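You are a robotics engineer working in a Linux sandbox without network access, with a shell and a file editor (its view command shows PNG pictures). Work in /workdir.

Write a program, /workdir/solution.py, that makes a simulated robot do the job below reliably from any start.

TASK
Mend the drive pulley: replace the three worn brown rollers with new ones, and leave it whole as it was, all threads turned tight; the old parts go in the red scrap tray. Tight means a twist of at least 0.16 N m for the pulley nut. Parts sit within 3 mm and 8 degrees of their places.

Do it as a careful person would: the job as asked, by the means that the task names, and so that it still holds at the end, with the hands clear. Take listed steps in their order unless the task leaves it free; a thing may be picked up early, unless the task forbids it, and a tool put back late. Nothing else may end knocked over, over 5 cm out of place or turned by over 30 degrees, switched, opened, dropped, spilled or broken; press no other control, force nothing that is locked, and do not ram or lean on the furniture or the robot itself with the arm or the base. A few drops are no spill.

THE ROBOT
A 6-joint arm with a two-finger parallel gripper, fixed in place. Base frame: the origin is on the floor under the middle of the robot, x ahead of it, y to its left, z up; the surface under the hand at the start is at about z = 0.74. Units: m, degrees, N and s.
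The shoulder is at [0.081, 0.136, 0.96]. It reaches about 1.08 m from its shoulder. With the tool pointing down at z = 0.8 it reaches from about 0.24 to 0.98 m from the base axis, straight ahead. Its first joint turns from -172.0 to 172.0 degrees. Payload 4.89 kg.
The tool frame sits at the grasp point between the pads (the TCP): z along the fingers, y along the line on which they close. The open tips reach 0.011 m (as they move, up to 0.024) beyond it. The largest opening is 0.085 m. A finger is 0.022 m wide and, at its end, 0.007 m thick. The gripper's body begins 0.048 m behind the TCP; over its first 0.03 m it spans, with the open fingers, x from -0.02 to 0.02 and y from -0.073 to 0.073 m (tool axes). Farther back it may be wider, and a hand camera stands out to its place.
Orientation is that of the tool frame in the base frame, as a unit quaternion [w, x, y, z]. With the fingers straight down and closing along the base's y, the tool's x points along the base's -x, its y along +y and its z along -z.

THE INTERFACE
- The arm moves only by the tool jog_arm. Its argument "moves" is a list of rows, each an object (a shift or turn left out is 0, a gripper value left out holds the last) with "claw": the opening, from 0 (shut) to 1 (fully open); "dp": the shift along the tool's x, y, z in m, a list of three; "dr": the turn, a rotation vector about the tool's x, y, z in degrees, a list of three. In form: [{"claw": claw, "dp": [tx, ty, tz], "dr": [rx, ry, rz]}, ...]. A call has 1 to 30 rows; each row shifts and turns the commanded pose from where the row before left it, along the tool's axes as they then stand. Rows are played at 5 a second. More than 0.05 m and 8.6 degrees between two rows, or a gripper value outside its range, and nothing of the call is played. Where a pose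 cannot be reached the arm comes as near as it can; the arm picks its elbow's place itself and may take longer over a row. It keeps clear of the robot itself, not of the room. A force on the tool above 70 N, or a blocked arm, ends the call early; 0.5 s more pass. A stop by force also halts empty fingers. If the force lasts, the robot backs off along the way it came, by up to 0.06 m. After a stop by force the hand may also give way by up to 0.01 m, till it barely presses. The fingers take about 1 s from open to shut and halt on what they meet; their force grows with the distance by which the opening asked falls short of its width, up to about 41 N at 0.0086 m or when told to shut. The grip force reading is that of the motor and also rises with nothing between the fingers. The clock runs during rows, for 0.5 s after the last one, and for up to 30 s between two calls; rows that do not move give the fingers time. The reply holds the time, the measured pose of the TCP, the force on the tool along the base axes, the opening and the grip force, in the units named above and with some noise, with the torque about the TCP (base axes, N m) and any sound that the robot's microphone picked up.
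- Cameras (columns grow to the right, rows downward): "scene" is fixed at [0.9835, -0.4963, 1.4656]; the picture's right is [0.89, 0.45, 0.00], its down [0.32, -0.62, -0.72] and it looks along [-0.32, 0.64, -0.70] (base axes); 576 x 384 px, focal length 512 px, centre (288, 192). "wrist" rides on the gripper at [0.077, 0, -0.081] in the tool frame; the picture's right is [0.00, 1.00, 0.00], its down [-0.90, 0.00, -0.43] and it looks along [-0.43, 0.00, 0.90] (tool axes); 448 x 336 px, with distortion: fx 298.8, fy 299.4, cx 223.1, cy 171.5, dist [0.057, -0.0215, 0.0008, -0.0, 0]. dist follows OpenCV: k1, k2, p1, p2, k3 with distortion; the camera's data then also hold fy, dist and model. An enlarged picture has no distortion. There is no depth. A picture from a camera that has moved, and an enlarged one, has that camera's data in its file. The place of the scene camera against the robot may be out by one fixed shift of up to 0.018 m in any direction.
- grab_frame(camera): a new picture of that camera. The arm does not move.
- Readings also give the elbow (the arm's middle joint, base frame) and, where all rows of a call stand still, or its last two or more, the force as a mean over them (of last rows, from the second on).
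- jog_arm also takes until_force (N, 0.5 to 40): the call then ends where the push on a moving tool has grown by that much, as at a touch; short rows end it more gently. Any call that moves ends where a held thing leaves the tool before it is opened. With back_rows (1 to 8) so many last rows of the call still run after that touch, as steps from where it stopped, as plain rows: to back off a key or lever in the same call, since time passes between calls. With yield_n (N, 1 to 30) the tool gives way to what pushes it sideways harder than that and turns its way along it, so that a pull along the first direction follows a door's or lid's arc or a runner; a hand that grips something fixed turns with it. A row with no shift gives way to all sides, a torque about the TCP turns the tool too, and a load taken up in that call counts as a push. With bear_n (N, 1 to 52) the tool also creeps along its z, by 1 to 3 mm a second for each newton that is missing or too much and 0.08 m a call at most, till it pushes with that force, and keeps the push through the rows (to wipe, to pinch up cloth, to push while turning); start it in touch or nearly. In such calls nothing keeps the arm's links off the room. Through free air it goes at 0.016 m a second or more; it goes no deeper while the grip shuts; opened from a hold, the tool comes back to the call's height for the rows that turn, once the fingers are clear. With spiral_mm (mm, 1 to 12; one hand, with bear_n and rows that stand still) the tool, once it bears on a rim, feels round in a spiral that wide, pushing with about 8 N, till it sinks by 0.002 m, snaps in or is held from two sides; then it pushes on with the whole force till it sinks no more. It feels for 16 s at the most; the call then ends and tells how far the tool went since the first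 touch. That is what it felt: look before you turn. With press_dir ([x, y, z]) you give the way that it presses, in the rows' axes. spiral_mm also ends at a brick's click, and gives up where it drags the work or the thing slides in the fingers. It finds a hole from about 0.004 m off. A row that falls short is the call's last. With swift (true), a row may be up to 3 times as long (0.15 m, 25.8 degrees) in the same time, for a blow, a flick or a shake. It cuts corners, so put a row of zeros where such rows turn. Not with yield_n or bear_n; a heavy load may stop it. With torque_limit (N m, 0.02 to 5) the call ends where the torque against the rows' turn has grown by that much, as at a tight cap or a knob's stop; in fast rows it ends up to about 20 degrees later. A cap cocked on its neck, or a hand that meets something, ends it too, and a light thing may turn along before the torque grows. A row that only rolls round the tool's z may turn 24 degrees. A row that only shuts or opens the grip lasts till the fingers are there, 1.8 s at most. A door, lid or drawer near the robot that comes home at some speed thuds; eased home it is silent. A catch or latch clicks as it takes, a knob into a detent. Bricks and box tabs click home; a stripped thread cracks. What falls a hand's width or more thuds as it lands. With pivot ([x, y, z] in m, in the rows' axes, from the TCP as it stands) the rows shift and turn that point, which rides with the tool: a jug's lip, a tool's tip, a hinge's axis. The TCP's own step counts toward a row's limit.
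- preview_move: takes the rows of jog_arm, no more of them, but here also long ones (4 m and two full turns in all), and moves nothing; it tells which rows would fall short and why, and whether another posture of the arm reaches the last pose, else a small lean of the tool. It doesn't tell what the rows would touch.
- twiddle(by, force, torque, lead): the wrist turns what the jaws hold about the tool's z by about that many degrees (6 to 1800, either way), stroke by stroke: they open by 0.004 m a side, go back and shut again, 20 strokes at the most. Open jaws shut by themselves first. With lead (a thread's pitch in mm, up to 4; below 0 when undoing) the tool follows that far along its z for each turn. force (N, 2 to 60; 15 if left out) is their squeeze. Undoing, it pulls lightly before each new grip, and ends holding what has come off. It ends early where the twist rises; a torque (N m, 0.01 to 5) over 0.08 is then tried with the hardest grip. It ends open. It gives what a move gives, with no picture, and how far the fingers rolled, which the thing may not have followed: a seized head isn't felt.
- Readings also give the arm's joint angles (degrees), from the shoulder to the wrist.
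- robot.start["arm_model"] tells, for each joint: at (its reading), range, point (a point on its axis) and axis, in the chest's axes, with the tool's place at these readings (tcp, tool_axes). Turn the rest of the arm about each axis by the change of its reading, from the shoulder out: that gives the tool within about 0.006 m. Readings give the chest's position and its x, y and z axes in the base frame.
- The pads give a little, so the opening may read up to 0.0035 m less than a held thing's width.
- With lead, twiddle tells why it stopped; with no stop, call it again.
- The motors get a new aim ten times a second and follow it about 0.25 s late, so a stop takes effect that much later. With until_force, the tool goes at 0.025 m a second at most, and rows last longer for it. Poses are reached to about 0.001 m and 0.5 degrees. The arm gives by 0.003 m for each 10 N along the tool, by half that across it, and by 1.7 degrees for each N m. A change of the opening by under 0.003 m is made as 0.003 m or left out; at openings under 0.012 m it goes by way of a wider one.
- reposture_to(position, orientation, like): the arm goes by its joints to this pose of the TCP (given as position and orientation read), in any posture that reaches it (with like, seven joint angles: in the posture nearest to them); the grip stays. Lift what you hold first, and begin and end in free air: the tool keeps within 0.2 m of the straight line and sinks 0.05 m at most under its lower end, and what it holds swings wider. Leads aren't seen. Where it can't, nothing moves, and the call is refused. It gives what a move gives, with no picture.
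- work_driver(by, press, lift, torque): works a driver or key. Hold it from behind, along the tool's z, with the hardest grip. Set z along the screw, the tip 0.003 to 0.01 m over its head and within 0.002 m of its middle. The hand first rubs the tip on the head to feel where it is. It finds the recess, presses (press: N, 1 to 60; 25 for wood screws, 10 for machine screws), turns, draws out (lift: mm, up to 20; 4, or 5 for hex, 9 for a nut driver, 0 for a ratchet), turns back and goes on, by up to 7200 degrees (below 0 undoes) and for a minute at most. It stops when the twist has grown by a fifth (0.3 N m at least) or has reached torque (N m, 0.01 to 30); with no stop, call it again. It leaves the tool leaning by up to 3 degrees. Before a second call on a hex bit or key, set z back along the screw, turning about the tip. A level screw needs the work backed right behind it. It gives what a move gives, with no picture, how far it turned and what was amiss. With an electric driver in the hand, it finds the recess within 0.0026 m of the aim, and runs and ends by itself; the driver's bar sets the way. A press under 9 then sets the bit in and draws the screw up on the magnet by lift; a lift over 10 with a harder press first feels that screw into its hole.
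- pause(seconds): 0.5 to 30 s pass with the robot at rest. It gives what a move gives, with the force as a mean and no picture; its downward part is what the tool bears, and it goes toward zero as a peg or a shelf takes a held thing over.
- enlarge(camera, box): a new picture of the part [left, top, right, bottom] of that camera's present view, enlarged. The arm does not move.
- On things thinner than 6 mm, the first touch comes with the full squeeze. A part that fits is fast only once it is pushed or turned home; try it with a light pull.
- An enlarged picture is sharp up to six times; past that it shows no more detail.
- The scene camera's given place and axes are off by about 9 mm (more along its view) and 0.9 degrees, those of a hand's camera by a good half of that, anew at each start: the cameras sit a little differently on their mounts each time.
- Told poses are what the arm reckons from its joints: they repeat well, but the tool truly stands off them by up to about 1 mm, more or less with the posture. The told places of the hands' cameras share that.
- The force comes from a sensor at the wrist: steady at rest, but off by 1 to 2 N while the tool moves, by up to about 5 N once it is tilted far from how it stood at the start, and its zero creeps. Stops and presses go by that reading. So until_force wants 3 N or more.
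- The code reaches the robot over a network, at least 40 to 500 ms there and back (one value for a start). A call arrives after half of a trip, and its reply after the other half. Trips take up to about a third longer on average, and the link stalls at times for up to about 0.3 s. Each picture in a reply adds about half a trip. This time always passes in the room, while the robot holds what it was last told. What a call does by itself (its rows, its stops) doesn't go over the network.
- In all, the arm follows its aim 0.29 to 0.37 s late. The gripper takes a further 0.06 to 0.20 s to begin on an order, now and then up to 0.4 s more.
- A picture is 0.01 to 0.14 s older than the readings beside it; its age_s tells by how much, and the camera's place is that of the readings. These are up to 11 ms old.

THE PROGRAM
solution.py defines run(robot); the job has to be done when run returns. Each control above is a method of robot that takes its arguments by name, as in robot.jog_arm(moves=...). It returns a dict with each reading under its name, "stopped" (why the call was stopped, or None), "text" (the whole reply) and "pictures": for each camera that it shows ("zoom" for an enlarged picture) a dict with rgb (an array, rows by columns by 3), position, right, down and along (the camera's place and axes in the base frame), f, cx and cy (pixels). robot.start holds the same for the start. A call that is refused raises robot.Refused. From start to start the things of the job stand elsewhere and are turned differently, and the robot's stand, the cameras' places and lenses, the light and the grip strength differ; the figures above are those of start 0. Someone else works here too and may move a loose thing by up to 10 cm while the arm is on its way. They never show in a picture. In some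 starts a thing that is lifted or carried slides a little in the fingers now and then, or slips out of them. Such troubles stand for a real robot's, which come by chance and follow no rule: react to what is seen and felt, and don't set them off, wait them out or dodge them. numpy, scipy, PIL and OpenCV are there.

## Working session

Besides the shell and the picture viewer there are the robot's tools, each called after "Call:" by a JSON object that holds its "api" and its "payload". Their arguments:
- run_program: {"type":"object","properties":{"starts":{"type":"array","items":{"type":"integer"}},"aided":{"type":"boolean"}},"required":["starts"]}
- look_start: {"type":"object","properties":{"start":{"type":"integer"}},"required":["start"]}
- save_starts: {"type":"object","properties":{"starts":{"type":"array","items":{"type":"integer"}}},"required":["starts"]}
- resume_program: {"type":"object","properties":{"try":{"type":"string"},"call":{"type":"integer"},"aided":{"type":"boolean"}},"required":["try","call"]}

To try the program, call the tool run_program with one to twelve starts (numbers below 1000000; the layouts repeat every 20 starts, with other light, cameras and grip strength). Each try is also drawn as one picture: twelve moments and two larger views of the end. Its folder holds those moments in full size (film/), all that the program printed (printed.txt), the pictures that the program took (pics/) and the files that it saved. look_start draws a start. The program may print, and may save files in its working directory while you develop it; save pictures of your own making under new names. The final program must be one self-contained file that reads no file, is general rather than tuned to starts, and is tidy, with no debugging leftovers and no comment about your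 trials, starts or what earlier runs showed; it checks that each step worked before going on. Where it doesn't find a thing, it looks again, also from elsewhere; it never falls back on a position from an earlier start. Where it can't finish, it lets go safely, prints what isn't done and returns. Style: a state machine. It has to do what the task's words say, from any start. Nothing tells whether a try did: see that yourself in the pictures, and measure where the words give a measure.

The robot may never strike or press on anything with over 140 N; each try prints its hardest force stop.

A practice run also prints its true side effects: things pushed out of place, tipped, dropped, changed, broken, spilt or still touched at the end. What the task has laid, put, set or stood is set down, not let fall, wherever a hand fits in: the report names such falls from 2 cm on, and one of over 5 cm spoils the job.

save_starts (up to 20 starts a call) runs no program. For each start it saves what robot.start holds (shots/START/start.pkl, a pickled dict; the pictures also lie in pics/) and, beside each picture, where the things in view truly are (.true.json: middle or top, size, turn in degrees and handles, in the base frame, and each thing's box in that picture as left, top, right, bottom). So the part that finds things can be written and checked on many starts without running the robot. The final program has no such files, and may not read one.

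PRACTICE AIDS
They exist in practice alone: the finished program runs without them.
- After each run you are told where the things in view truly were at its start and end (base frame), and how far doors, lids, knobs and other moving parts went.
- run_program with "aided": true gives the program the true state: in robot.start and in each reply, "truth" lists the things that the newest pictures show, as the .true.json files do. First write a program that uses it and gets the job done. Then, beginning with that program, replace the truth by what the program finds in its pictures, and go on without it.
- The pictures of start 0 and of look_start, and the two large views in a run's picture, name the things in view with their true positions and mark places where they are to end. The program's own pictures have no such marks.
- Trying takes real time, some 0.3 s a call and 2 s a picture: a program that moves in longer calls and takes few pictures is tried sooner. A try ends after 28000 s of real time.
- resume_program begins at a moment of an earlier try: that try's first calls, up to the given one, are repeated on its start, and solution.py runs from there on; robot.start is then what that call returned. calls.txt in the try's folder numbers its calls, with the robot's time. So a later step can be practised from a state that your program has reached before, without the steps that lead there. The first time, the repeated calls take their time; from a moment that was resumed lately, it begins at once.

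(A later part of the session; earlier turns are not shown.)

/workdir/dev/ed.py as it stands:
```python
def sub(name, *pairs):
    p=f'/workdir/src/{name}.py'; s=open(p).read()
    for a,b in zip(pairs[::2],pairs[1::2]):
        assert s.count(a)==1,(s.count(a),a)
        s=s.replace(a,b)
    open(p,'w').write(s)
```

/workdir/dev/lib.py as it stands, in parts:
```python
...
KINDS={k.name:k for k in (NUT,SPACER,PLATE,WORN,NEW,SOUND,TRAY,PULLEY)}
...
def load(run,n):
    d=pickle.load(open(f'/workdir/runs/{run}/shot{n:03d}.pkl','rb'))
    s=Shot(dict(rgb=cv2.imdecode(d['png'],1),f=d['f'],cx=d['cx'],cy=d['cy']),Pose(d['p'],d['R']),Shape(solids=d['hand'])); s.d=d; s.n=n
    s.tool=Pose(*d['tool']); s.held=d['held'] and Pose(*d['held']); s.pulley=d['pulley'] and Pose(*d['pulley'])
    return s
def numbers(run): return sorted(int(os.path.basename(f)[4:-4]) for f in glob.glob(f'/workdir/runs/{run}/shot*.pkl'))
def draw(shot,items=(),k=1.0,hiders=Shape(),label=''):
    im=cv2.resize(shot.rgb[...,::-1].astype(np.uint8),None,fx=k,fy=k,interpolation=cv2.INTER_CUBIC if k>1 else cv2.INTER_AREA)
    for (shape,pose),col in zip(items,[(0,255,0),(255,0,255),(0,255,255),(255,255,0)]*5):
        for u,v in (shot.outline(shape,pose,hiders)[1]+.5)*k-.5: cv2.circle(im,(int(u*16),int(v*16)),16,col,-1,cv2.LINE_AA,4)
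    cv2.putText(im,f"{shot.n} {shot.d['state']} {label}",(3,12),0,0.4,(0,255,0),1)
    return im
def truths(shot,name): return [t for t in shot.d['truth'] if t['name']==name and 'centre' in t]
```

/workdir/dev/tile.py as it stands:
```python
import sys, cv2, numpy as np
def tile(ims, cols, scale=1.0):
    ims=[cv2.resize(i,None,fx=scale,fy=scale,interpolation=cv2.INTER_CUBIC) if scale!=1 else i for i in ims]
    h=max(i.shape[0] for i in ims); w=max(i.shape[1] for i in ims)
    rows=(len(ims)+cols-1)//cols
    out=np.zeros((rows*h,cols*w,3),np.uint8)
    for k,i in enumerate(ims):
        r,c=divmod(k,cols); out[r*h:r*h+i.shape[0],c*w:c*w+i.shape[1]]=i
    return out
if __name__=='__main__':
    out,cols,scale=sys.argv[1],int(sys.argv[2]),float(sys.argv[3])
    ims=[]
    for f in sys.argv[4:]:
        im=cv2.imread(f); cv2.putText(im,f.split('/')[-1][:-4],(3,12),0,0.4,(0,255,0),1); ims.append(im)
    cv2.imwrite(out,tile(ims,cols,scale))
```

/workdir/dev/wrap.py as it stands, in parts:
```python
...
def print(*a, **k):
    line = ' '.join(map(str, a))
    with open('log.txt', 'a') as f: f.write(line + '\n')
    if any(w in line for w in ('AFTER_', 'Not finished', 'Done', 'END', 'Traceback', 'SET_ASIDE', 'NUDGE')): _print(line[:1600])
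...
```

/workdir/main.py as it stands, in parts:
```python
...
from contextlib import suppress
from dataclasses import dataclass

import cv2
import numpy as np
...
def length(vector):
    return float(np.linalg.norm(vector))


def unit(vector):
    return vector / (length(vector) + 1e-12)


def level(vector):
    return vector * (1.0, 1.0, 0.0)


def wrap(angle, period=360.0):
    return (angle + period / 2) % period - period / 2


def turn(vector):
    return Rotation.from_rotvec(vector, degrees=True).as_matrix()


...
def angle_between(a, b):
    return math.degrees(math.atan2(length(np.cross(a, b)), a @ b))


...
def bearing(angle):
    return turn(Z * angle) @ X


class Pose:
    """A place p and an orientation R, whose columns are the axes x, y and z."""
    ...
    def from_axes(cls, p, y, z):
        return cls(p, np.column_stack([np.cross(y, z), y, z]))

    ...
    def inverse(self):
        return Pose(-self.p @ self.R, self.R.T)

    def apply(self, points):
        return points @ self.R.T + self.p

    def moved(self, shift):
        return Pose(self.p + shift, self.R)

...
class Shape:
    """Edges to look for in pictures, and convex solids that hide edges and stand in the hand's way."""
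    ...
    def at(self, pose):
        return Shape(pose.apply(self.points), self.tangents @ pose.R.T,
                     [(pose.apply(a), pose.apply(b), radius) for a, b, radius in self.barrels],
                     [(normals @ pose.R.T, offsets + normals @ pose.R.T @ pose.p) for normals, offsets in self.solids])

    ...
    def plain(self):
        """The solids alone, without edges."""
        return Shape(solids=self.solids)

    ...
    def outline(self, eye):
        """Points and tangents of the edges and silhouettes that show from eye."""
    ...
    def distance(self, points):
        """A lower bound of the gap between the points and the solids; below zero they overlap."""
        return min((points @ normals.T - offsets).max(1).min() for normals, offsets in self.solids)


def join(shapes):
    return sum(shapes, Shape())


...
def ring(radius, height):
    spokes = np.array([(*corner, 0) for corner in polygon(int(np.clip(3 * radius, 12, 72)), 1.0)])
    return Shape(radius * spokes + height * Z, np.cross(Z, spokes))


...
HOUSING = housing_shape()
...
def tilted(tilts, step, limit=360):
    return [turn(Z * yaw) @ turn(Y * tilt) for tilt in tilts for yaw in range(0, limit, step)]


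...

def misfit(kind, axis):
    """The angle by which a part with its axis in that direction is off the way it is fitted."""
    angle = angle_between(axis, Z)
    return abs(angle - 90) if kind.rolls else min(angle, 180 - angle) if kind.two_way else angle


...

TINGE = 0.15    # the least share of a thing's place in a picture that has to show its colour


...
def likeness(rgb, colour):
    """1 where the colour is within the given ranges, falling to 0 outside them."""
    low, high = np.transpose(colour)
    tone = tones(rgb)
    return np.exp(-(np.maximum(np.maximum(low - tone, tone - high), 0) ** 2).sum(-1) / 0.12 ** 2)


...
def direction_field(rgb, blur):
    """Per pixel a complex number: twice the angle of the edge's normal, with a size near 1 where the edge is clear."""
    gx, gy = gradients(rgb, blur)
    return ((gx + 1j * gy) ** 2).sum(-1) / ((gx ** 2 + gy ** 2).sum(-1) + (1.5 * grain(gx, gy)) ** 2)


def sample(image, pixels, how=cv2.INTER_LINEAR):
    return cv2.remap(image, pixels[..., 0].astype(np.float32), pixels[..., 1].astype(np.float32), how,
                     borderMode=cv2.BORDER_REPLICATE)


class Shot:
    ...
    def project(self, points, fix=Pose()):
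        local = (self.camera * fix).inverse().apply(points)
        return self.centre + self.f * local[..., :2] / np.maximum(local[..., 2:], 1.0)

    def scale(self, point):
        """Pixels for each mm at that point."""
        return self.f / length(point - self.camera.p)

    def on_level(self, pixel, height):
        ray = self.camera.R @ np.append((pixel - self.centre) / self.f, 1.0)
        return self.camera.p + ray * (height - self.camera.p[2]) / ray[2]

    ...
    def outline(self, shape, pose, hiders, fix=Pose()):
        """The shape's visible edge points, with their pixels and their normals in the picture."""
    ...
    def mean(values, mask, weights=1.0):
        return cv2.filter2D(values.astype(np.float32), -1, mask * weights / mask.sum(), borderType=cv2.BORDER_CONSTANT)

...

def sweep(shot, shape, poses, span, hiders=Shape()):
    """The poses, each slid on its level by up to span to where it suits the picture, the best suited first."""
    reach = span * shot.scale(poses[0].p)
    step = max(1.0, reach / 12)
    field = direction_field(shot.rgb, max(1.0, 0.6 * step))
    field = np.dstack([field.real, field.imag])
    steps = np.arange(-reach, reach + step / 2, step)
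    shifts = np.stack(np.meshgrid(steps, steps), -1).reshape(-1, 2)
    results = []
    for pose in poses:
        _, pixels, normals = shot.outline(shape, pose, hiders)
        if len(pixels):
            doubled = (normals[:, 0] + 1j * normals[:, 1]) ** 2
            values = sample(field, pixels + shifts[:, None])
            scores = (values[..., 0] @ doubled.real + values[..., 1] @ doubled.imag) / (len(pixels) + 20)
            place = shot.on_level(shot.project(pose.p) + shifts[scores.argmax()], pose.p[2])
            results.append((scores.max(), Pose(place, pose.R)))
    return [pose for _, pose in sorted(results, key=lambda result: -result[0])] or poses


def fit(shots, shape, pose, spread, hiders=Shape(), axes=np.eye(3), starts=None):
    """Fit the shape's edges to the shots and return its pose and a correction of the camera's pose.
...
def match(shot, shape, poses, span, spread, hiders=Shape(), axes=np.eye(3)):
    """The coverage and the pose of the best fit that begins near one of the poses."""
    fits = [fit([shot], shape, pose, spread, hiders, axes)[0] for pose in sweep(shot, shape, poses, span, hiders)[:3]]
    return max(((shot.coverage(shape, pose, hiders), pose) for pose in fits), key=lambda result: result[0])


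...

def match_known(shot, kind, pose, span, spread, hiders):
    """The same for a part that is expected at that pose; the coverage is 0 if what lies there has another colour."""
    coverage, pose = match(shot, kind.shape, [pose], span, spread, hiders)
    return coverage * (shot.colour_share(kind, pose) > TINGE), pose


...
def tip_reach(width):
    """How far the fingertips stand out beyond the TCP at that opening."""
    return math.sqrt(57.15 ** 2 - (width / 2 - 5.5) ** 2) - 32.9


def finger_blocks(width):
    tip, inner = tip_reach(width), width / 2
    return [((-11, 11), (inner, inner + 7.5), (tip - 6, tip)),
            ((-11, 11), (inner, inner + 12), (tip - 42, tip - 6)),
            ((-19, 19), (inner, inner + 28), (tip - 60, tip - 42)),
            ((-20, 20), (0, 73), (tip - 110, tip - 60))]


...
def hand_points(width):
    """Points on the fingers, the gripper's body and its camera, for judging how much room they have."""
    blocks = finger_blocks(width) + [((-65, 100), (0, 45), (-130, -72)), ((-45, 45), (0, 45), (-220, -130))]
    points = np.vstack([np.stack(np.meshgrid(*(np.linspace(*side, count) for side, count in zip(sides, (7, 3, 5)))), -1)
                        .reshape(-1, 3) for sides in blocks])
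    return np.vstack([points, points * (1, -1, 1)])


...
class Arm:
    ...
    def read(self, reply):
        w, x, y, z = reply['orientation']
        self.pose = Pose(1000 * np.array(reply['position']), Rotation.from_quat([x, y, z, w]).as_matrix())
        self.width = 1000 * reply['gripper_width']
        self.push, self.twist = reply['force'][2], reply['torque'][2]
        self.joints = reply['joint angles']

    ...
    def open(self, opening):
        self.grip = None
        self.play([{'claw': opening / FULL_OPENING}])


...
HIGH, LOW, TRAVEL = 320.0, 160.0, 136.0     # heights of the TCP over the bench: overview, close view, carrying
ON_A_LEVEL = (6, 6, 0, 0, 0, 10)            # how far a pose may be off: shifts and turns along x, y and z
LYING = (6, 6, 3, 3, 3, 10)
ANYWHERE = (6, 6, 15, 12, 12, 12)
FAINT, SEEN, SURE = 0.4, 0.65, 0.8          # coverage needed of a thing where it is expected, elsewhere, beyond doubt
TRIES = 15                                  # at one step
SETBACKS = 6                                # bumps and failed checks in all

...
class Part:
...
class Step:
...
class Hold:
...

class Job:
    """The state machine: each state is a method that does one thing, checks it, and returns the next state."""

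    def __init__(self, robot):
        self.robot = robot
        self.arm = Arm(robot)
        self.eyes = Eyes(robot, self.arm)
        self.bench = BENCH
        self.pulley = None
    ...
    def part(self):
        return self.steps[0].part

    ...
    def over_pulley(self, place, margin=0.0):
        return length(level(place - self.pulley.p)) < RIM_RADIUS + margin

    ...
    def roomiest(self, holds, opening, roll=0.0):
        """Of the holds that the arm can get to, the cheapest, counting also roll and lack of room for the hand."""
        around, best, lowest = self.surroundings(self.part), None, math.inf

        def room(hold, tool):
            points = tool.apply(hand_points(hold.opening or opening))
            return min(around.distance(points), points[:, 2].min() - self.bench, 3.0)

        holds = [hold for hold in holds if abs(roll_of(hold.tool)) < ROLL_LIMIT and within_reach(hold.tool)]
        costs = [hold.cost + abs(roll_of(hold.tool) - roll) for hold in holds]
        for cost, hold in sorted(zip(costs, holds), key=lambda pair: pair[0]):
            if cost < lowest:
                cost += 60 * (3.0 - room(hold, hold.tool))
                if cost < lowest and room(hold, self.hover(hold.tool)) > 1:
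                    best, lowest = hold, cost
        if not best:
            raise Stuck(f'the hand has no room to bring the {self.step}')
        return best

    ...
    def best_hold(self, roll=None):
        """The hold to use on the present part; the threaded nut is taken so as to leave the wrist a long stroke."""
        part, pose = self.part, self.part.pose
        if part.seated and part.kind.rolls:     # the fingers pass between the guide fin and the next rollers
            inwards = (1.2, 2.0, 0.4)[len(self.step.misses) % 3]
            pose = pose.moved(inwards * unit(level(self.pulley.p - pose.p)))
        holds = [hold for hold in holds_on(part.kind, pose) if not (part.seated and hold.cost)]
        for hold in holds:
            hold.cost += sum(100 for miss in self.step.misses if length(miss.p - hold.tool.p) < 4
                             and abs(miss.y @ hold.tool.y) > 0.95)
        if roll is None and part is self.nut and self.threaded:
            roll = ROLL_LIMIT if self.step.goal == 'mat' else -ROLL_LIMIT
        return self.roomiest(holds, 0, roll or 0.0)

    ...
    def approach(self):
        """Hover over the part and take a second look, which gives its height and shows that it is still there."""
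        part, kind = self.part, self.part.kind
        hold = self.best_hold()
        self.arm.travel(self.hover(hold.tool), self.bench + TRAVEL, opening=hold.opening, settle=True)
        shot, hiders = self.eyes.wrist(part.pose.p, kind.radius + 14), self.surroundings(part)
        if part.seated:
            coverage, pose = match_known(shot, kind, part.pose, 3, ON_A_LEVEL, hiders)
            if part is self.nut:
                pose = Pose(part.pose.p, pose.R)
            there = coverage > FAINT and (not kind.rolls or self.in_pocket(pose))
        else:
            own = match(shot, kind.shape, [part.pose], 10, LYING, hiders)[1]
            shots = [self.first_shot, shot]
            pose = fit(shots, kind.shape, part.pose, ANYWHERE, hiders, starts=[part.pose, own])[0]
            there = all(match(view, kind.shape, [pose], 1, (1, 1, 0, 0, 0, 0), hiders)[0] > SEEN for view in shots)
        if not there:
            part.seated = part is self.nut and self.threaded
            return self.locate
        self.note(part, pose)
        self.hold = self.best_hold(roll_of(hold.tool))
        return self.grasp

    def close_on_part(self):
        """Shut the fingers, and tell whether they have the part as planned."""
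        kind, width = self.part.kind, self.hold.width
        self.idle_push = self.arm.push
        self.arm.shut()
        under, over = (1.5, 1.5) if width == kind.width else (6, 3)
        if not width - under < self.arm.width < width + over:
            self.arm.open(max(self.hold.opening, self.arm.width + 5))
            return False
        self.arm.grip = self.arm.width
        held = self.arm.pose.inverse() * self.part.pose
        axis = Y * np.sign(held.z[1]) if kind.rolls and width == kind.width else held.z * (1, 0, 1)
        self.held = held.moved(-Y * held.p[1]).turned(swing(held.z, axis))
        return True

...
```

View /workdir/dev/o.png

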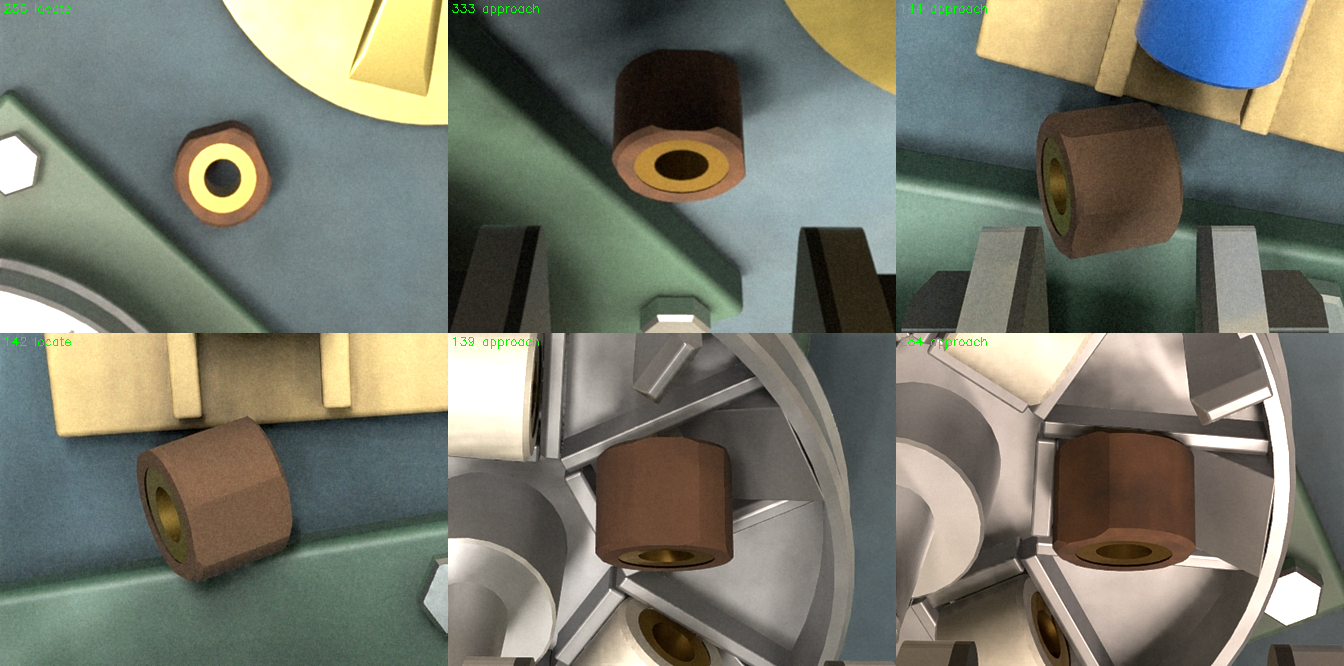

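```bash
cd /workdir/dev; cat > pairs.py <<'E'
from lib import *
import re
NAME={'worn roller':'worn brown roller','new roller':'new blue roller'}
def pairs(pattern):
    out=[]
    for f in sorted(glob.glob(f'/workdir/runs/{pattern}/log.txt')):
        run=f.split('/')[3]; L=open(f).read().split('\n'); slipped=None; seen=[]
        for i,l in enumerate(L):
            m=re.match(r'\d+s c(\d+) (\w+) (.*) to the',l)
            if not m: continue
            if m.group(2)=='AFTER_SLIP': slipped=m.group(3)
            if m.group(2)=='RELEASE': slipped=None
            if m.group(2)=='APPROACH' and slipped==m.group(3):
                c=int(m.group(1)); ns=numbers(run); later=[n for n in ns if n>c]
                if not later: continue
                b=load(run,later[0])
                if b.d['state']!='approach': continue
                kind=KINDS[slipped]
                mine=[(k,Pose(*q)) for k,(nm,q) in enumerate(b.d['parts']) if nm==slipped and q is not None]
                k,pose=min(mine,key=lambda t:length(b.project(t[1].p)-b.size/2))
                T=truths(b,NAME.get(slipped,slipped))
                if not T: continue
                t=min(T,key=lambda t:length(np.array(t['centre'])*1e3-pose.p))
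                # first shot: the one logged after the joint line
                nxt=[x for x in L[i:i+14]]; j=[q for q,x in enumerate(nxt) if 'joint' in x]
                mm=j and re.match(r'    s(\d+) ',nxt[j[0]+1])
                if not mm: continue
                a=int(mm.group(1))
                key=(tuple(t['centre']),t['tilt'])
                if seen.count(key)>=3: continue
                seen.append(key)
                out.append(dict(run=run,a=a,b=later[0],kind=slipped,k=k,true=np.array(t['centre'])*1e3,tilt=t['tilt']))
    return out
def setup(c):
    a,b=load(c['run'],c['a']),load(c['run'],c['b']); kind=KINDS[c['kind']]
    pose=Pose(*b.d['parts'][c['k']][1])
    hiders=join([HOUSING.at(b.pulley)]+[KINDS[nm].shape.at(Pose(*q)) for k,(nm,q) in enumerate(b.d['parts']) if q is not None and k!=c['k']]).plain()
    return a,b,kind,pose,hiders
def tilterr(c,kind,pose):
    t=angle_between(pose.z,Z); u=c['tilt']
    if kind.two_way: t,u=min(t,180-t),min(u,180-u)
    return t-u
if __name__=='__main__':
    P=pairs('02[5-9]*')+pairs('03*'); pickle.dump(P,open('pairs.pkl','wb')); print(len(P))
    from collections import Counter; print(Counter(c['kind'] for c in P))
E
python3 pairs.py; nproc
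cat > t3.py <<'E'
from pairs import *
from multiprocessing import Pool
cv2.setNumThreads(1)
P=pickle.load(open('pairs.pkl','rb'))
def old(shots,kind,pose,hiders):
    own = match(shots[1], kind.shape, [pose], 10, LYING, hiders)[1]
    pose = fit(shots, kind.shape, pose, ANYWHERE, hiders, starts=[pose, own])[0]
    return [match(view, kind.shape, [pose], 1, (1, 1, 0, 0, 0, 0), hiders)[0] for view in shots],pose
def one(c):
    a,b,kind,pose,hiders=setup(c); t=time.time()
    cov,p=old([a,b],kind,pose,hiders)
    return c,cov,p.p-c['true'],tilterr(c,kind,p),time.time()-t
with Pool(4) as pool: R=pool.map(one,P)
good=[length(e)<2.5 and abs(t)<8 for c,cov,e,t,_ in R]; acc=[min(cov)>SEEN for c,cov,e,t,_ in R]
print('good',sum(good),'of',len(R),'good&acc',sum(g and a for g,a in zip(good,acc)),'bad&acc',sum(a and not g for g,a in zip(good,acc)),'t',np.mean([r[-1] for r in R]))
E
python3 t3.py
```

```text
95
Counter({'worn roller': 71, 'new roller': 17, 'ramp plate': 4, 'spacer ring': 3})
2
good 47 of 95 good&acc 47 bad&acc 10 t 0.8036344427811472
```

```bash
cd /workdir/dev; cat > t3.py <<'E'
from pairs import *
from multiprocessing import Pool
cv2.setNumThreads(1)
P=pickle.load(open('pairs.pkl','rb'))
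MODE=sys.argv[1]
def slide(shot, shape, poses, span, hiders=Shape(), colour=None):
    reach = span * shot.scale(poses[0].p)
    step = max(1.0, reach / 12)
    field = direction_field(shot.rgb, max(1.0, 0.6 * step))
    if colour:
        like=cv2.GaussianBlur(likeness(cv2.GaussianBlur(shot.rgb,(0,0),1.0),colour).astype(np.float32),(0,0),max(1.0,0.6*step))
        g=cv2.Sobel(like,cv2.CV_32F,1,0,scale=1/8)+1j*cv2.Sobel(like,cv2.CV_32F,0,1,scale=1/8)
        field=field+g**2/(abs(g)**2+(0.15/max(1.0,0.6*step))**2)
    field = np.dstack([field.real, field.imag]).astype(np.float32)
    steps = np.arange(-reach, reach + step / 2, step)
    shifts = np.stack(np.meshgrid(steps, steps), -1).reshape(-1, 2)
    results = []
    for pose in poses:
        _, pixels, normals = shot.outline(shape, pose, hiders)
        if len(pixels):
            doubled = (normals[:, 0] + 1j * normals[:, 1]) ** 2
            values = sample(field, pixels + shifts[:, None])
            scores = (values[..., 0] @ doubled.real + values[..., 1] @ doubled.imag) / (len(pixels) + 20)
            place = shot.on_level(shot.project(pose.p) + shifts[scores.argmax()], pose.p[2])
            results.append((scores.max(), Pose(place, pose.R)))
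        else: results.append((0,pose))
    return results
def every_turn(kind,step=14):
    top=90 if kind.two_way else 180
    return [turn(Z*yaw)@turn(Y*tilt) for tilt in np.linspace(0,top,round(top/step)+1) for yaw in np.linspace(0,360,max(1,round(360*math.sin(math.radians(tilt))/step)),endpoint=False)]
def new(shots,kind,pose,hiders):
    def joint(starts):
        p = fit(shots, kind.shape, starts[0], ANYWHERE, hiders, starts=starts)[0]
        if 'r' in MODE:
            p = fit(shots, kind.shape, p, ANYWHERE, hiders, starts=[sweep(s,kind.shape,[p],2,hiders)[0] for s in shots])[0]
        return [match(view, kind.shape, [p], 1, (1, 1, 0, 0, 0, 0), hiders)[0] for view in shots],p
    best=joint([pose,match(shots[1], kind.shape, [pose], 10, LYING, hiders)[1]])
    if min(best[0])<SURE and kind.radius<20:
        poses=[Pose(pose.p,R) for R in every_turn(kind)]
        col=kind.colour if 'c' in MODE else None
        scored=list(zip(*(slide(shot,kind.shape,poses,span,hiders,col) for shot,span in zip(shots,(6,10)))))
        scored.sort(key=lambda pair:-sum(s for s,_ in pair))
        best=max([best]+[joint([p for _,p in pair]) for pair in scored[:3]],key=lambda r:sum(r[0]))
    return best
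def one(c):
    a,b,kind,pose,hiders=setup(c); t=time.time()
    cov,p=new([a,b],kind,pose,hiders)
    return c,cov,p.p-c['true'],tilterr(c,kind,p),time.time()-t
with Pool(2) as pool: R=pool.map(one,P)
good=[length(e)<2.5 and abs(t)<8 for c,cov,e,t,_ in R]; acc=[min(cov)>SEEN for c,cov,e,t,_ in R]
print('good',sum(good),'of',len(R),'good&acc',sum(g and a for g,a in zip(good,acc)),'bad&acc',sum(a and not g for g,a in zip(good,acc)),'t',np.mean([r[-1] for r in R]))
for g,a,(c,cov,e,t,_) in zip(good,acc,R):
    if not(g and a): print(c['run'],c['a'],c['b'],c['kind'][:4],np.round(cov,2),np.round(e,1),round(t),c['tilt'])
E
export OMP_NUM_THREADS=1 OPENBLAS_NUM_THREADS=1; time python3 t3.py r
```

```text
good 74 of 95 good&acc 73 bad&acc 11 t 2.626969227037932
027_start117 244 247 spac [0.76 0.25] [ 28.2 -20.3  11.9] 90 0
028_start58125 224 226 ramp [0.97 0.05] [40.4 16.4 -0. ] 0 0
028_start71937 224 226 worn [0.87 0.93] [-0.3  0.  -5.7] -2 90
028_start71937 322 324 new  [0.92 0.92] [ 1.3 -0.7 -2.9] -4 90
029_start120 142 144 worn [0.54 0.67] [ 2.4  0.5 -3.8] 17 66
029_start121 131 133 worn [0.59 0.69] [-1.3 -0.9  5.2] 5 96
029_start121 136 138 worn [0.52 0.9 ] [-2.2 -0.9  9.4] 4 96
029_start121 141 143 worn [0.47 0.9 ] [-2.  -1.1  9.3] 4 96
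029_start122 131 134 worn [0.74 0.76] [-1.4 -2.5  3.3] 17 110
029_start122 372 374 worn [0.75 0.64] [ 5.7  3.2 -7.9] 53 35
029_start122 382 386 worn [0.8  0.78] [ 3.   4.3 -1.7] 51 35
029_start123 122 124 worn [0.72 0.69] [-5.4 -0.2  1. ] 43 47
029_start123 127 129 worn [0.64 0.7 ] [0.9 0.5 1.2] -2 47
029_start123 132 134 worn [0.69 0.68] [-4.  -0.4 -1. ] 41 47
029_start123 159 161 worn [0.68 0.72] [-0.3  2.   2. ] -2 32
029_start123 163 166 worn [0.57 0.71] [ 1.8  2.  -0.4] 50 32
029_start123 168 171 worn [0.56 0.79] [-1.4  1.7  0.5] 53 32
029_start125 147 149 worn [0.85 0.82] [-1.7 -3.6  5.2] 19 110
029_start125 168 170 worn [0.75 0.89] [-1.2 -1.3 -1. ] 14 107
029_start125 189 191 worn [0.6  0.64] [-0.2 -2.1  6.7] 5 116
029_start125 204 206 worn [0.94 0.92] [-1.1 -0.8 -0.5] 9 102
029_start125 209 211 worn [0.9  0.76] [-2.3 -0.7  1.6] 10 102
real	2m12.620s
user	4m7.069s
sys	0m5.092s
```

```bash
cd /workdir/dev; export OMP_NUM_THREADS=1 OPENBLAS_NUM_THREADS=1; time python3 t3.py rc
```

```text
good 74 of 95 good&acc 74 bad&acc 12 t 2.7315027312228555
027_start117 244 247 spac [0.76 0.25] [ 28.2 -20.3  11.9] 90 0
028_start31873 171 173 new  [0.62 0.88] [ 0.3 -0.5  1.7] -14 106
028_start31873 181 183 new  [0.87 0.87] [0.2 1.3 4.1] -2 106
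028_start58125 224 226 ramp [0.97 0.05] [40.4 16.4 -0. ] 0 0
028_start71937 224 226 worn [0.87 0.93] [-0.3  0.  -5.7] -2 90
028_start71937 322 324 new  [0.92 0.92] [ 1.3 -0.7 -2.9] -4 90
029_start120 142 144 worn [0.54 0.67] [ 2.4  0.5 -3.8] 17 66
029_start121 136 138 worn [0.6  0.91] [-0.7 -0.9  2.6] 3 96
029_start121 141 143 worn [0.73 0.88] [-0.9 -0.4  4.4] 3 96
029_start122 131 134 worn [0.74 0.76] [-1.4 -2.5  3.3] 17 110
029_start122 382 386 worn [0.8  0.78] [ 3.   4.3 -1.7] 51 35
029_start123 122 124 worn [0.59 0.76] [ 0.7  1.6 -0.1] 12 47
029_start123 127 129 worn [0.6  0.57] [-2.4 -0.4 -0.6] 38 47
029_start123 132 134 worn [0.69 0.68] [-4.  -0.4 -1. ] 41 47
029_start123 159 161 worn [0.68 0.77] [-3.5  2.   3.1] 55 32
029_start123 163 166 worn [0.57 0.71] [ 1.8  2.  -0.4] 50 32
029_start123 168 171 worn [0.56 0.79] [-1.4  1.7  0.5] 53 32
029_start125 142 144 worn [0.83 0.72] [ 1.  -2.2  5.1] 5 110
029_start125 147 149 worn [0.85 0.82] [-1.7 -3.6  5.2] 19 110
029_start125 204 206 worn [0.94 0.92] [-1.1 -0.8 -0.5] 9 102
029_start125 209 211 worn [0.89 0.8 ] [-1.5 -1.2 -0.7] 10 102
real	2m22.466s
user	4m15.414s
sys	0m4.435s
```

```bash
cd /workdir/dev; sed -n '1,/^def one/p' t3.py | sed '$d' | sed "s/MODE=sys.argv\[1\]/MODE='rc'/" > est.py; cat > t4.py <<'E'
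from est import *
ims=[]
for run,n in (('029_start123',122),('029_start123',159),('029_start122',382),('029_start125',147),('029_start120',142),('029_start122',131)):
    c=[c for c in P if c['run']==run and c['a']==n][0]
    a,b,kind,pose,hiders=setup(c); cov,p=new([a,b],kind,pose,hiders)
    for s in a,b:
        s.rgb=np.clip(s.rgb*1.3,0,255); ims.append(draw(s,[(kind.shape,p)],0.75,hiders,run[4:]))
cv2.imwrite('o.png',tile(ims,4))
E
python3 t4.py
```

```text
(no output)
```

View /workdir/dev/o.png

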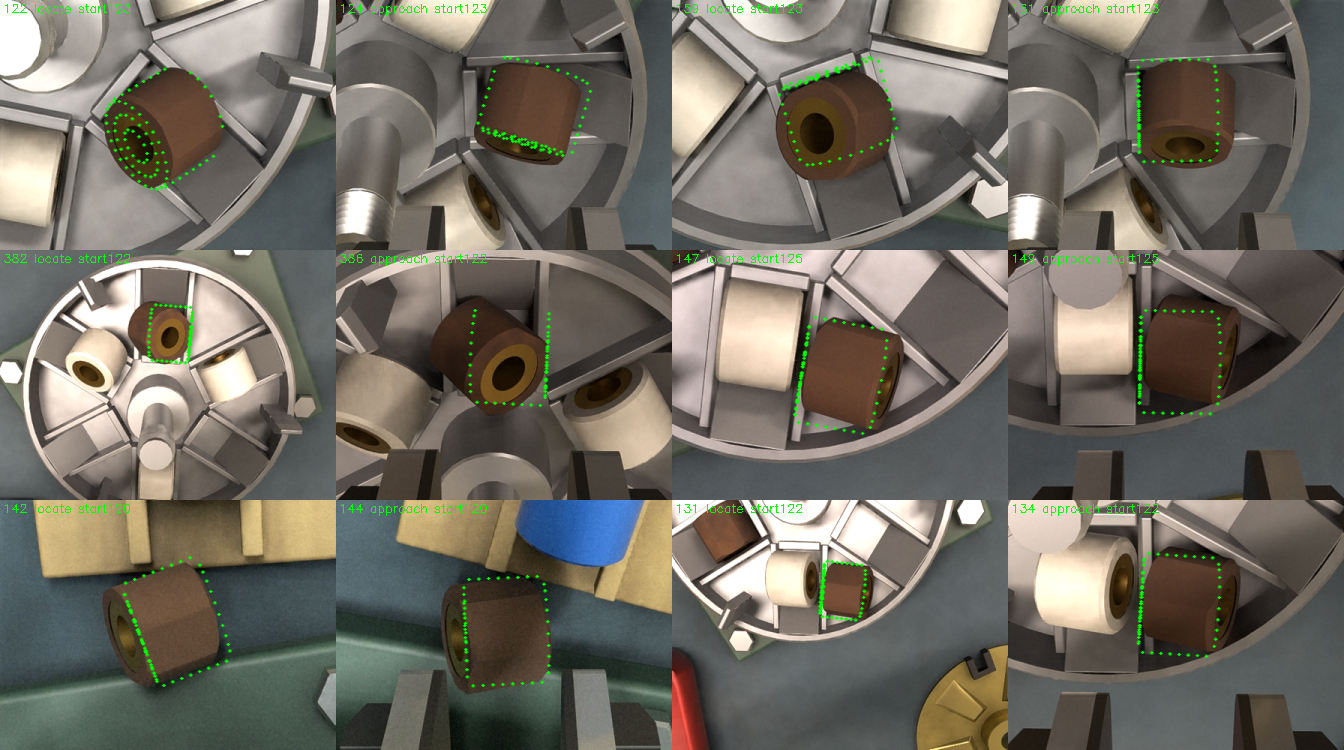

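```bash
cd /workdir/dev; cat > e2.py <<'E'
from ed import sub
sub('c_vision',
'''        """The shape's visible edge points, with their pixels and their normals in the picture."""''',
'''        """The shape's visible edge points, with their pixels and their normals in the picture; crowds are thinned."""''',
'''(size > 0.04 * self.scale(pose.p))
''','''(size > 0.04 * self.scale(pose.p))
        keep[keep] = ~np.triu(cdist(pixels[keep], pixels[keep]) < self.scale(pose.p), 1).any(0)
''')
sub('a_geometry','from scipy.spatial.transform','from scipy.spatial.distance import cdist\nfrom scipy.spatial.transform')
E
python3 e2.py; export OMP_NUM_THREADS=1 OPENBLAS_NUM_THREADS=1; python3 t3.py r;  python3 t3.py rc
```

```text
good 84 of 95 good&acc 83 bad&acc 6 t 2.8085577738912484
027_start117 244 247 spac [0.61 0.24] [ 28.1 -20.5  11.9] 90 0
028_start58125 224 226 ramp [0.97 0.06] [40.4 16.4 -0. ] 0 0
028_start71937 224 226 worn [0.83 0.9 ] [ 0.  -0.  -5.9] 0 90
028_start71937 322 324 new  [0.92 1.  ] [ 1.3  0.5 -3. ] -1 90
029_start120 142 144 worn [0.66 0.8 ] [ 1.1 -1.1 -2.4] 5 66
029_start121 141 143 worn [0.58 0.84] [-1.7 -0.9  6.8] 5 96
029_start123 122 124 worn [0.58 0.63] [-0.6  1.6  3.7] -1 47
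029_start123 159 161 worn [0.69 0.68] [-0.6  2.3  2.8] 0 32
029_start123 163 166 worn [0.67 0.62] [ 1.1  0.7 -0.9] -2 32
029_start125 142 144 worn [0.76 0.49] [-2.5 -2.1 10.8] 4 110
029_start125 168 170 worn [0.72 0.82] [-1.5 -1.6 -1. ] 14 107
029_start125 209 211 worn [0.67 0.79] [-3.2 -0.1  1.8] 10 102
good 87 of 95 good&acc 85 bad&acc 5 t 2.4856449829904657
027_start117 244 247 spac [0.61 0.24] [ 28.1 -20.5  11.9] 90 0
028_start58125 224 226 ramp [0.97 0.06] [40.4 16.4 -0. ] 0 0
028_start71937 224 226 worn [0.83 0.9 ] [ 0.  -0.  -5.9] 0 90
028_start71937 322 324 new  [0.89 1.  ] [ 1.2 -0.4 -2.9] -2 90
029_start120 142 144 worn [0.66 0.8 ] [ 1.1 -1.1 -2.4] 5 66
029_start123 122 124 worn [0.58 0.63] [-0.6  1.6  3.7] -1 47
029_start123 132 134 worn [0.65 0.68] [0.6 0.4 0.9] -1 47
029_start123 159 161 worn [0.69 0.68] [-0.6  2.3  2.8] 0 32
029_start123 163 166 worn [0.67 0.62] [ 1.1  0.7 -0.9] -2 32
029_start125 249 251 worn [0.76 0.95] [-2.1 -0.1  2.5] 0 90
```

```bash
cd /workdir/dev; cat > e3.py <<'E'
from ed import sub
sub('a_geometry','from dataclasses import dataclass\n','from dataclasses import dataclass\nfrom itertools import product\n')
sub('b_parts',
'''def misfit(kind, axis):''',
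'''def all_turns(kind):
    """Orientations whose axes are spread evenly over all directions that can be told apart."""
    tilts = range(0, 91 if kind.two_way else 181, 15)
    return [R for tilt in tilts for R in tilted([tilt], 360 // max(1, round(24 * math.sin(math.radians(tilt)))))]


def misfit(kind, axis):''')
sub('c_vision',
'''def sweep(shot, shape, poses, span, hiders=Shape()):
    """The poses, each slid on its level by up to span to where it suits the picture, the best suited first."""
''',
'''def slide(shot, shape, poses, span, hiders):
    """Slide each pose on its level by up to span to where it suits the picture; yield how well, and the new pose."""
''',
'''    results = []
    for pose in poses:
        _, pixels, normals = shot.outline(shape, pose, hiders)
        if len(pixels):
            doubled = (normals[:, 0] + 1j * normals[:, 1]) ** 2
            values = sample(field, pixels + shifts[:, None])
            scores = (values[..., 0] @ doubled.real + values[..., 1] @ doubled.imag) / (len(pixels) + 20)
            place = shot.on_level(shot.project(pose.p) + shifts[scores.argmax()], pose.p[2])
            results.append((scores.max(), Pose(place, pose.R)))
    return [pose for _, pose in sorted(results, key=lambda result: -result[0])] or poses
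''',
'''    for pose in poses:
        _, pixels, normals = shot.outline(shape, pose, hiders)
        if not len(pixels):
            yield 0.0, pose
            continue
        doubled = (normals[:, 0] + 1j * normals[:, 1]) ** 2
        values = sample(field, pixels + shifts[:, None])
        scores = (values[..., 0] @ doubled.real + values[..., 1] @ doubled.imag) / (len(pixels) + 20)
        yield scores.max(), Pose(shot.on_level(shot.project(pose.p) + shifts[scores.argmax()], pose.p[2]), pose.R)


def sweep(shot, shape, poses, span, hiders=Shape()):
    """The poses so slid, the best suited first."""
    return [pose for _, pose in sorted(slide(shot, shape, poses, span, hiders), key=lambda result: -result[0])]
''',
'''def match_known(''',
'''def match_both(first, second, kind, pose, hiders):
    """The lesser coverage and the pose of a thing found in the first shot; in doubt, all its turns are tried."""
    shots, shape = (first, second), kind.shape

    def joint(starts):
        both = fit(shots, shape, starts[0], ANYWHERE, hiders, starts=starts)[0]
        return [match(shot, shape, [both], 1, (1, 1, 0, 0, 0, 0), hiders)[0] for shot in shots], both

    fits = [joint([pose, match(second, shape, [pose], 10, LYING, hiders)[1]])]
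    if min(fits[0][0]) < SURE and kind.radius < 20:
        poses = [Pose(pose.p, R) for R in all_turns(kind)]
        pairs = zip(slide(first, shape, poses, 6, hiders), slide(second, shape, poses, 10, hiders))
        for (_, one), (_, other) in sorted(pairs, key=lambda pair: -pair[0][0] - pair[1][0])[:3]:
            rough = joint([one, other])[1]
            fits.append(joint([sweep(shot, shape, [rough], 2, hiders)[0] for shot in shots]))
    coverages, pose = max(fits, key=lambda result: sum(result[0]))
    return min(coverages), pose


def match_known(''',
'''TINGE = 0.15    # the least share of a thing's place in a picture that has to show its colour
''',
'''ON_A_LEVEL = (6, 6, 0, 0, 0, 10)            # how far a pose may be off: shifts and turns along x, y and z
LYING = (6, 6, 3, 3, 3, 10)
ANYWHERE = (6, 6, 15, 12, 12, 12)
FAINT, SEEN, SURE = 0.4, 0.65, 0.8          # coverage needed of a thing where it is expected, elsewhere, beyond doubt
TINGE = 0.15                                # the least share of a thing's place in a picture that shows its colour
''')
sub('d_robot','(inner, inner + 12)','(inner, inner + 14)','zip(sides, (7, 3, 5))','zip(sides, (7, 4, 5))')
sub('e_job',
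'''ON_A_LEVEL = (6, 6, 0, 0, 0, 10)            # how far a pose may be off: shifts and turns along x, y and z
LYING = (6, 6, 3, 3, 3, 10)
ANYWHERE = (6, 6, 15, 12, 12, 12)
FAINT, SEEN, SURE = 0.4, 0.65, 0.8          # coverage needed of a thing where it is expected, elsewhere, beyond doubt
''','',
'''            own = match(shot, kind.shape, [part.pose], 10, LYING, hiders)[1]
            shots = [self.first_shot, shot]
            pose = fit(shots, kind.shape, part.pose, ANYWHERE, hiders, starts=[part.pose, own])[0]
            there = all(match(view, kind.shape, [pose], 1, (1, 1, 0, 0, 0, 0), hiders)[0] > SEEN for view in shots)
''',
'''            coverage, pose = match_both(self.first_shot, shot, kind, part.pose, hiders)
            there = coverage > (SEEN if self.step.tries < 3 else SEEN - 0.1)
''',
'''class Job:''',
'''def makeshift_holds(kind, pose):
    """Holds of any turn and depth, good only for getting a small part out of a tight place."""
    surface = join(ring(kind.radius, height) for height in np.linspace(-kind.half, kind.half, 11)).at(pose).points
    for yaw, lean, tilt in product(range(0, 360, 15), (0, 12, -12), (0, 20, -20)):
        tool = Pose(pose.p, Pose.from_axes(pose.p, bearing(yaw), -Z).R @ turn(X * lean + Y * tilt))
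        x, y, z = tool.inverse().apply(surface).T
        width, skew = np.ptp(y), abs(wrap(angle_between(tool.y, pose.z), 90))
        for shift, depth in product((0, 5, -5), (1.5, -1, -3.5)):
            out_of_reach = width - np.ptp(np.append(y[(abs(x - shift) < 10) & (z < depth - 1.5)], 0))
            if out_of_reach < 2.5 and skew < 35:
                cost = 600 + 150 * out_of_reach + 5 * skew + 8 * abs(shift) - 15 * depth + 2 * math.hypot(lean, tilt)
                place = tool.moved(tool.x * shift - tool.z * (tip_reach(width) - depth))
                yield Hold(place, cost, width, width + 4, 0.0)


class Job:''',
'''                cost += 60 * (3.0 - room(hold, hold.tool))
''',
'''                cost += np.interp(room(hold, hold.tool), (-20, -1, 0, 3), (2500, 1200, 250, 0))
''',
'''        for hold in holds:
            hold.cost += sum(100 for''',
'''        if part.kind.radius < 20 and not part.seated and (self.step.misses or self.over_pulley(pose.p, 25)):
            holds += makeshift_holds(part.kind, pose)
        for hold in holds:
            hold.cost += sum(200 for''',
'''        under, over = (1.5, 1.5) if width == kind.width else (6, 3)
        if not width - under < self.arm.width < width + over:
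''',
'''        least, most = (width - 1.5, width + 1.5) if width == kind.width else (2 * kind.half - 2, width + 3)
        if not least < self.arm.width < most:
''',
'''kind.rolls and width == kind.width else held.z''','''kind.rolls and self.arm.width < kind.width + 1.5 else held.z''')
E
python3 e3.py; cat > t5.py <<'E'
from pairs import *
from multiprocessing import Pool
cv2.setNumThreads(1)
P=pickle.load(open('pairs.pkl','rb'))
def one(c):
    a,b,kind,pose,hiders=setup(c); t=time.time()
    cov,p=match_both(a,b,kind,pose,hiders)
    job=Job.__new__(Job); job.pulley=b.pulley; job.bench=b.pulley.p[2]; job.nut=None
    job.parts=[Part(KINDS[nm],q and Pose(*q)) for nm,q in b.d['parts']]; part=job.parts[c['k']]; part.pose=p
    job.steps=[Step(part,'tray')]; t1=time.time()
    try:
        h=job.best_hold(); room=hiders.distance(h.tool.apply(hand_points(h.opening)))
        rel=p.p-b.pulley.p; out=unit(level(rel))
        txt=f"r {length(level(rel)):.0f} h {rel[2]:.0f} | cost {h.cost:.0f} room {room:.1f} w {h.width:.1f} y.rad {abs(h.tool.y@out):.2f} tilt {angle_between(h.tool.z,-Z):.0f} depth {(h.tool.p+h.tool.z*tip_reach(h.width)-p.p)@h.tool.z:.1f} t {time.time()-t1:.1f}"
    except Stuck as e: txt=str(e)
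    return c,cov,p.p-c['true'],tilterr(c,kind,p),txt
with Pool(2) as pool: R=pool.map(one,P)
good=[length(e)<2.5 and abs(t)<8 for c,cov,e,t,_ in R]; acc=[cov>SEEN for c,cov,e,t,_ in R]
print('good',sum(good),'of',len(R),'good&acc',sum(g and a for g,a in zip(good,acc)),'bad&acc',sum(a and not g for g,a in zip(good,acc)))
seen=set()
for g,(c,cov,e,t,txt) in zip(good,R):
    key=(c['run'],c['tilt'],tuple(c['true']))
    if g and key not in seen and c['true'][2]>775: seen.add(key); print(c['run'][4:],c['b'],c['kind'][:4],c['tilt'],txt)
E
export OMP_NUM_THREADS=1 OPENBLAS_NUM_THREADS=1; time python3 t5.py
```

```text
good 78 of 95 good&acc 74 bad&acc 8
start31873 173 new  106 r 35 h 52 | cost 799 room 1.4 w 24.5 y.rad 0.52 tilt 23 depth 1.5 t 9.6
start71937 137 worn 31 r 47 h 56 | cost 371 room 2.6 w 20.0 y.rad 0.45 tilt 0 depth 1.5 t 1.1
start121 103 ramp 0 r 0 h 63 | cost 0 room 6.3 w 26.8 y.rad 0.46 tilt 0 depth 2.0 t 0.0
start121 206 worn 90 r 30 h 47 | cost 0 room -5.5 w 15.2 y.rad 1.00 tilt 3 depth 1.5 t 14.9
start122 124 worn 110 r 40 h 47 | cost 886 room 1.0 w 21.8 y.rad 0.70 tilt 12 depth -1.0 t 11.8
start122 149 worn 157 r 41 h 47 | cost 708 room 1.4 w 20.2 y.rad 0.48 tilt 12 depth -3.5 t 6.9
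start122 183 worn 110 r 33 h 49 | cost 782 room 0.6 w 20.6 y.rad 0.22 tilt 20 depth -1.0 t 9.9
start122 254 worn 90 r 29 h 49 | cost 841 room 0.3 w 23.1 y.rad 0.22 tilt 12 depth -1.0 t 11.5
start122 284 worn 45 r 31 h 50 | cost 1148 room -0.1 w 24.7 y.rad 0.75 tilt 0 depth -1.0 t 11.3
start122 302 worn 31 r 31 h 48 | cost 1142 room -0.0 w 23.9 y.rad 0.10 tilt 23 depth -1.0 t 15.5
start122 314 worn 40 r 30 h 48 | cost 1084 room -0.2 w 24.0 y.rad 0.43 tilt 12 depth -1.0 t 12.6
start122 326 worn 35 r 30 h 48 | cost 870 room -0.1 w 20.3 y.rad 0.81 tilt 23 depth -3.5 t 12.4
start122 347 worn 26 r 30 h 47 | cost 1036 room 1.0 w 22.3 y.rad 0.21 tilt 12 depth -3.5 t 15.0
start122 374 worn 35 r 30 h 48 | cost 1037 room -0.2 w 23.3 y.rad 0.45 tilt 12 depth -1.0 t 13.9
start123 129 worn 47 r 32 h 49 | cost 870 room -0.1 w 20.8 y.rad 0.86 tilt 23 depth -3.5 t 9.4
start123 166 worn 32 r 31 h 47 | cost 332 room -4.0 w 20.0 y.rad 1.00 tilt 0 depth 1.5 t 14.6
start123 225 worn 29 r 31 h 48 | cost 1065 room 0.3 w 21.8 y.rad 0.62 tilt 23 depth -3.5 t 11.3
start124 124 worn 151 r 48 h 56 | cost 837 room 1.0 w 24.8 y.rad 0.64 tilt 23 depth 1.5 t 6.6
start124 146 worn 154 r 49 h 57 | cost 789 room 2.8 w 24.9 y.rad 0.79 tilt 23 depth 1.5 t 1.6
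start124 170 worn 148 r 48 h 56 | cost 679 room 1.5 w 20.0 y.rad 0.32 tilt 12 depth -1.0 t 1.6
start124 179 worn 149 r 48 h 57 | cost 795 room 2.8 w 24.9 y.rad 0.73 tilt 23 depth 1.5 t 1.7
start124 195 worn 154 r 48 h 57 | cost 762 room 2.3 w 20.7 y.rad 0.29 tilt 12 depth -1.0 t 1.7
start124 204 worn 152 r 47 h 56 | cost 801 room 2.6 w 20.5 y.rad 0.30 tilt 12 depth -3.5 t 1.8
start125 139 worn 110 r 39 h 48 | cost 847 room 1.3 w 21.4 y.rad 0.70 tilt 12 depth -1.0 t 7.6
start125 170 worn 107 r 39 h 49 | cost 665 room 2.5 w 20.1 y.rad 0.70 tilt 12 depth -1.0 t 1.3
start125 180 worn 116 r 40 h 47 | cost 774 room 2.9 w 20.1 y.rad 0.68 tilt 12 depth -3.5 t 2.0
start125 223 worn 97 r 41 h 47 | cost 833 room 0.9 w 22.8 y.rad 0.68 tilt 12 depth -1.0 t 11.4
start125 279 worn 88 r 47 h 58 | cost 309 room 0.8 w 20.0 y.rad 0.99 tilt 0 depth 1.5 t 1.0
start125 319 new  136 r 30 h 47 | cost 968 room -0.3 w 20.6 y.rad 0.81 tilt 23 depth -3.5 t 10.4
start125 340 new  153 r 31 h 47 | cost 772 room -0.6 w 20.4 y.rad 0.81 tilt 12 depth -3.5 t 13.5
real	7m28.155s
user	13m3.702s
sys	0m5.751s
```

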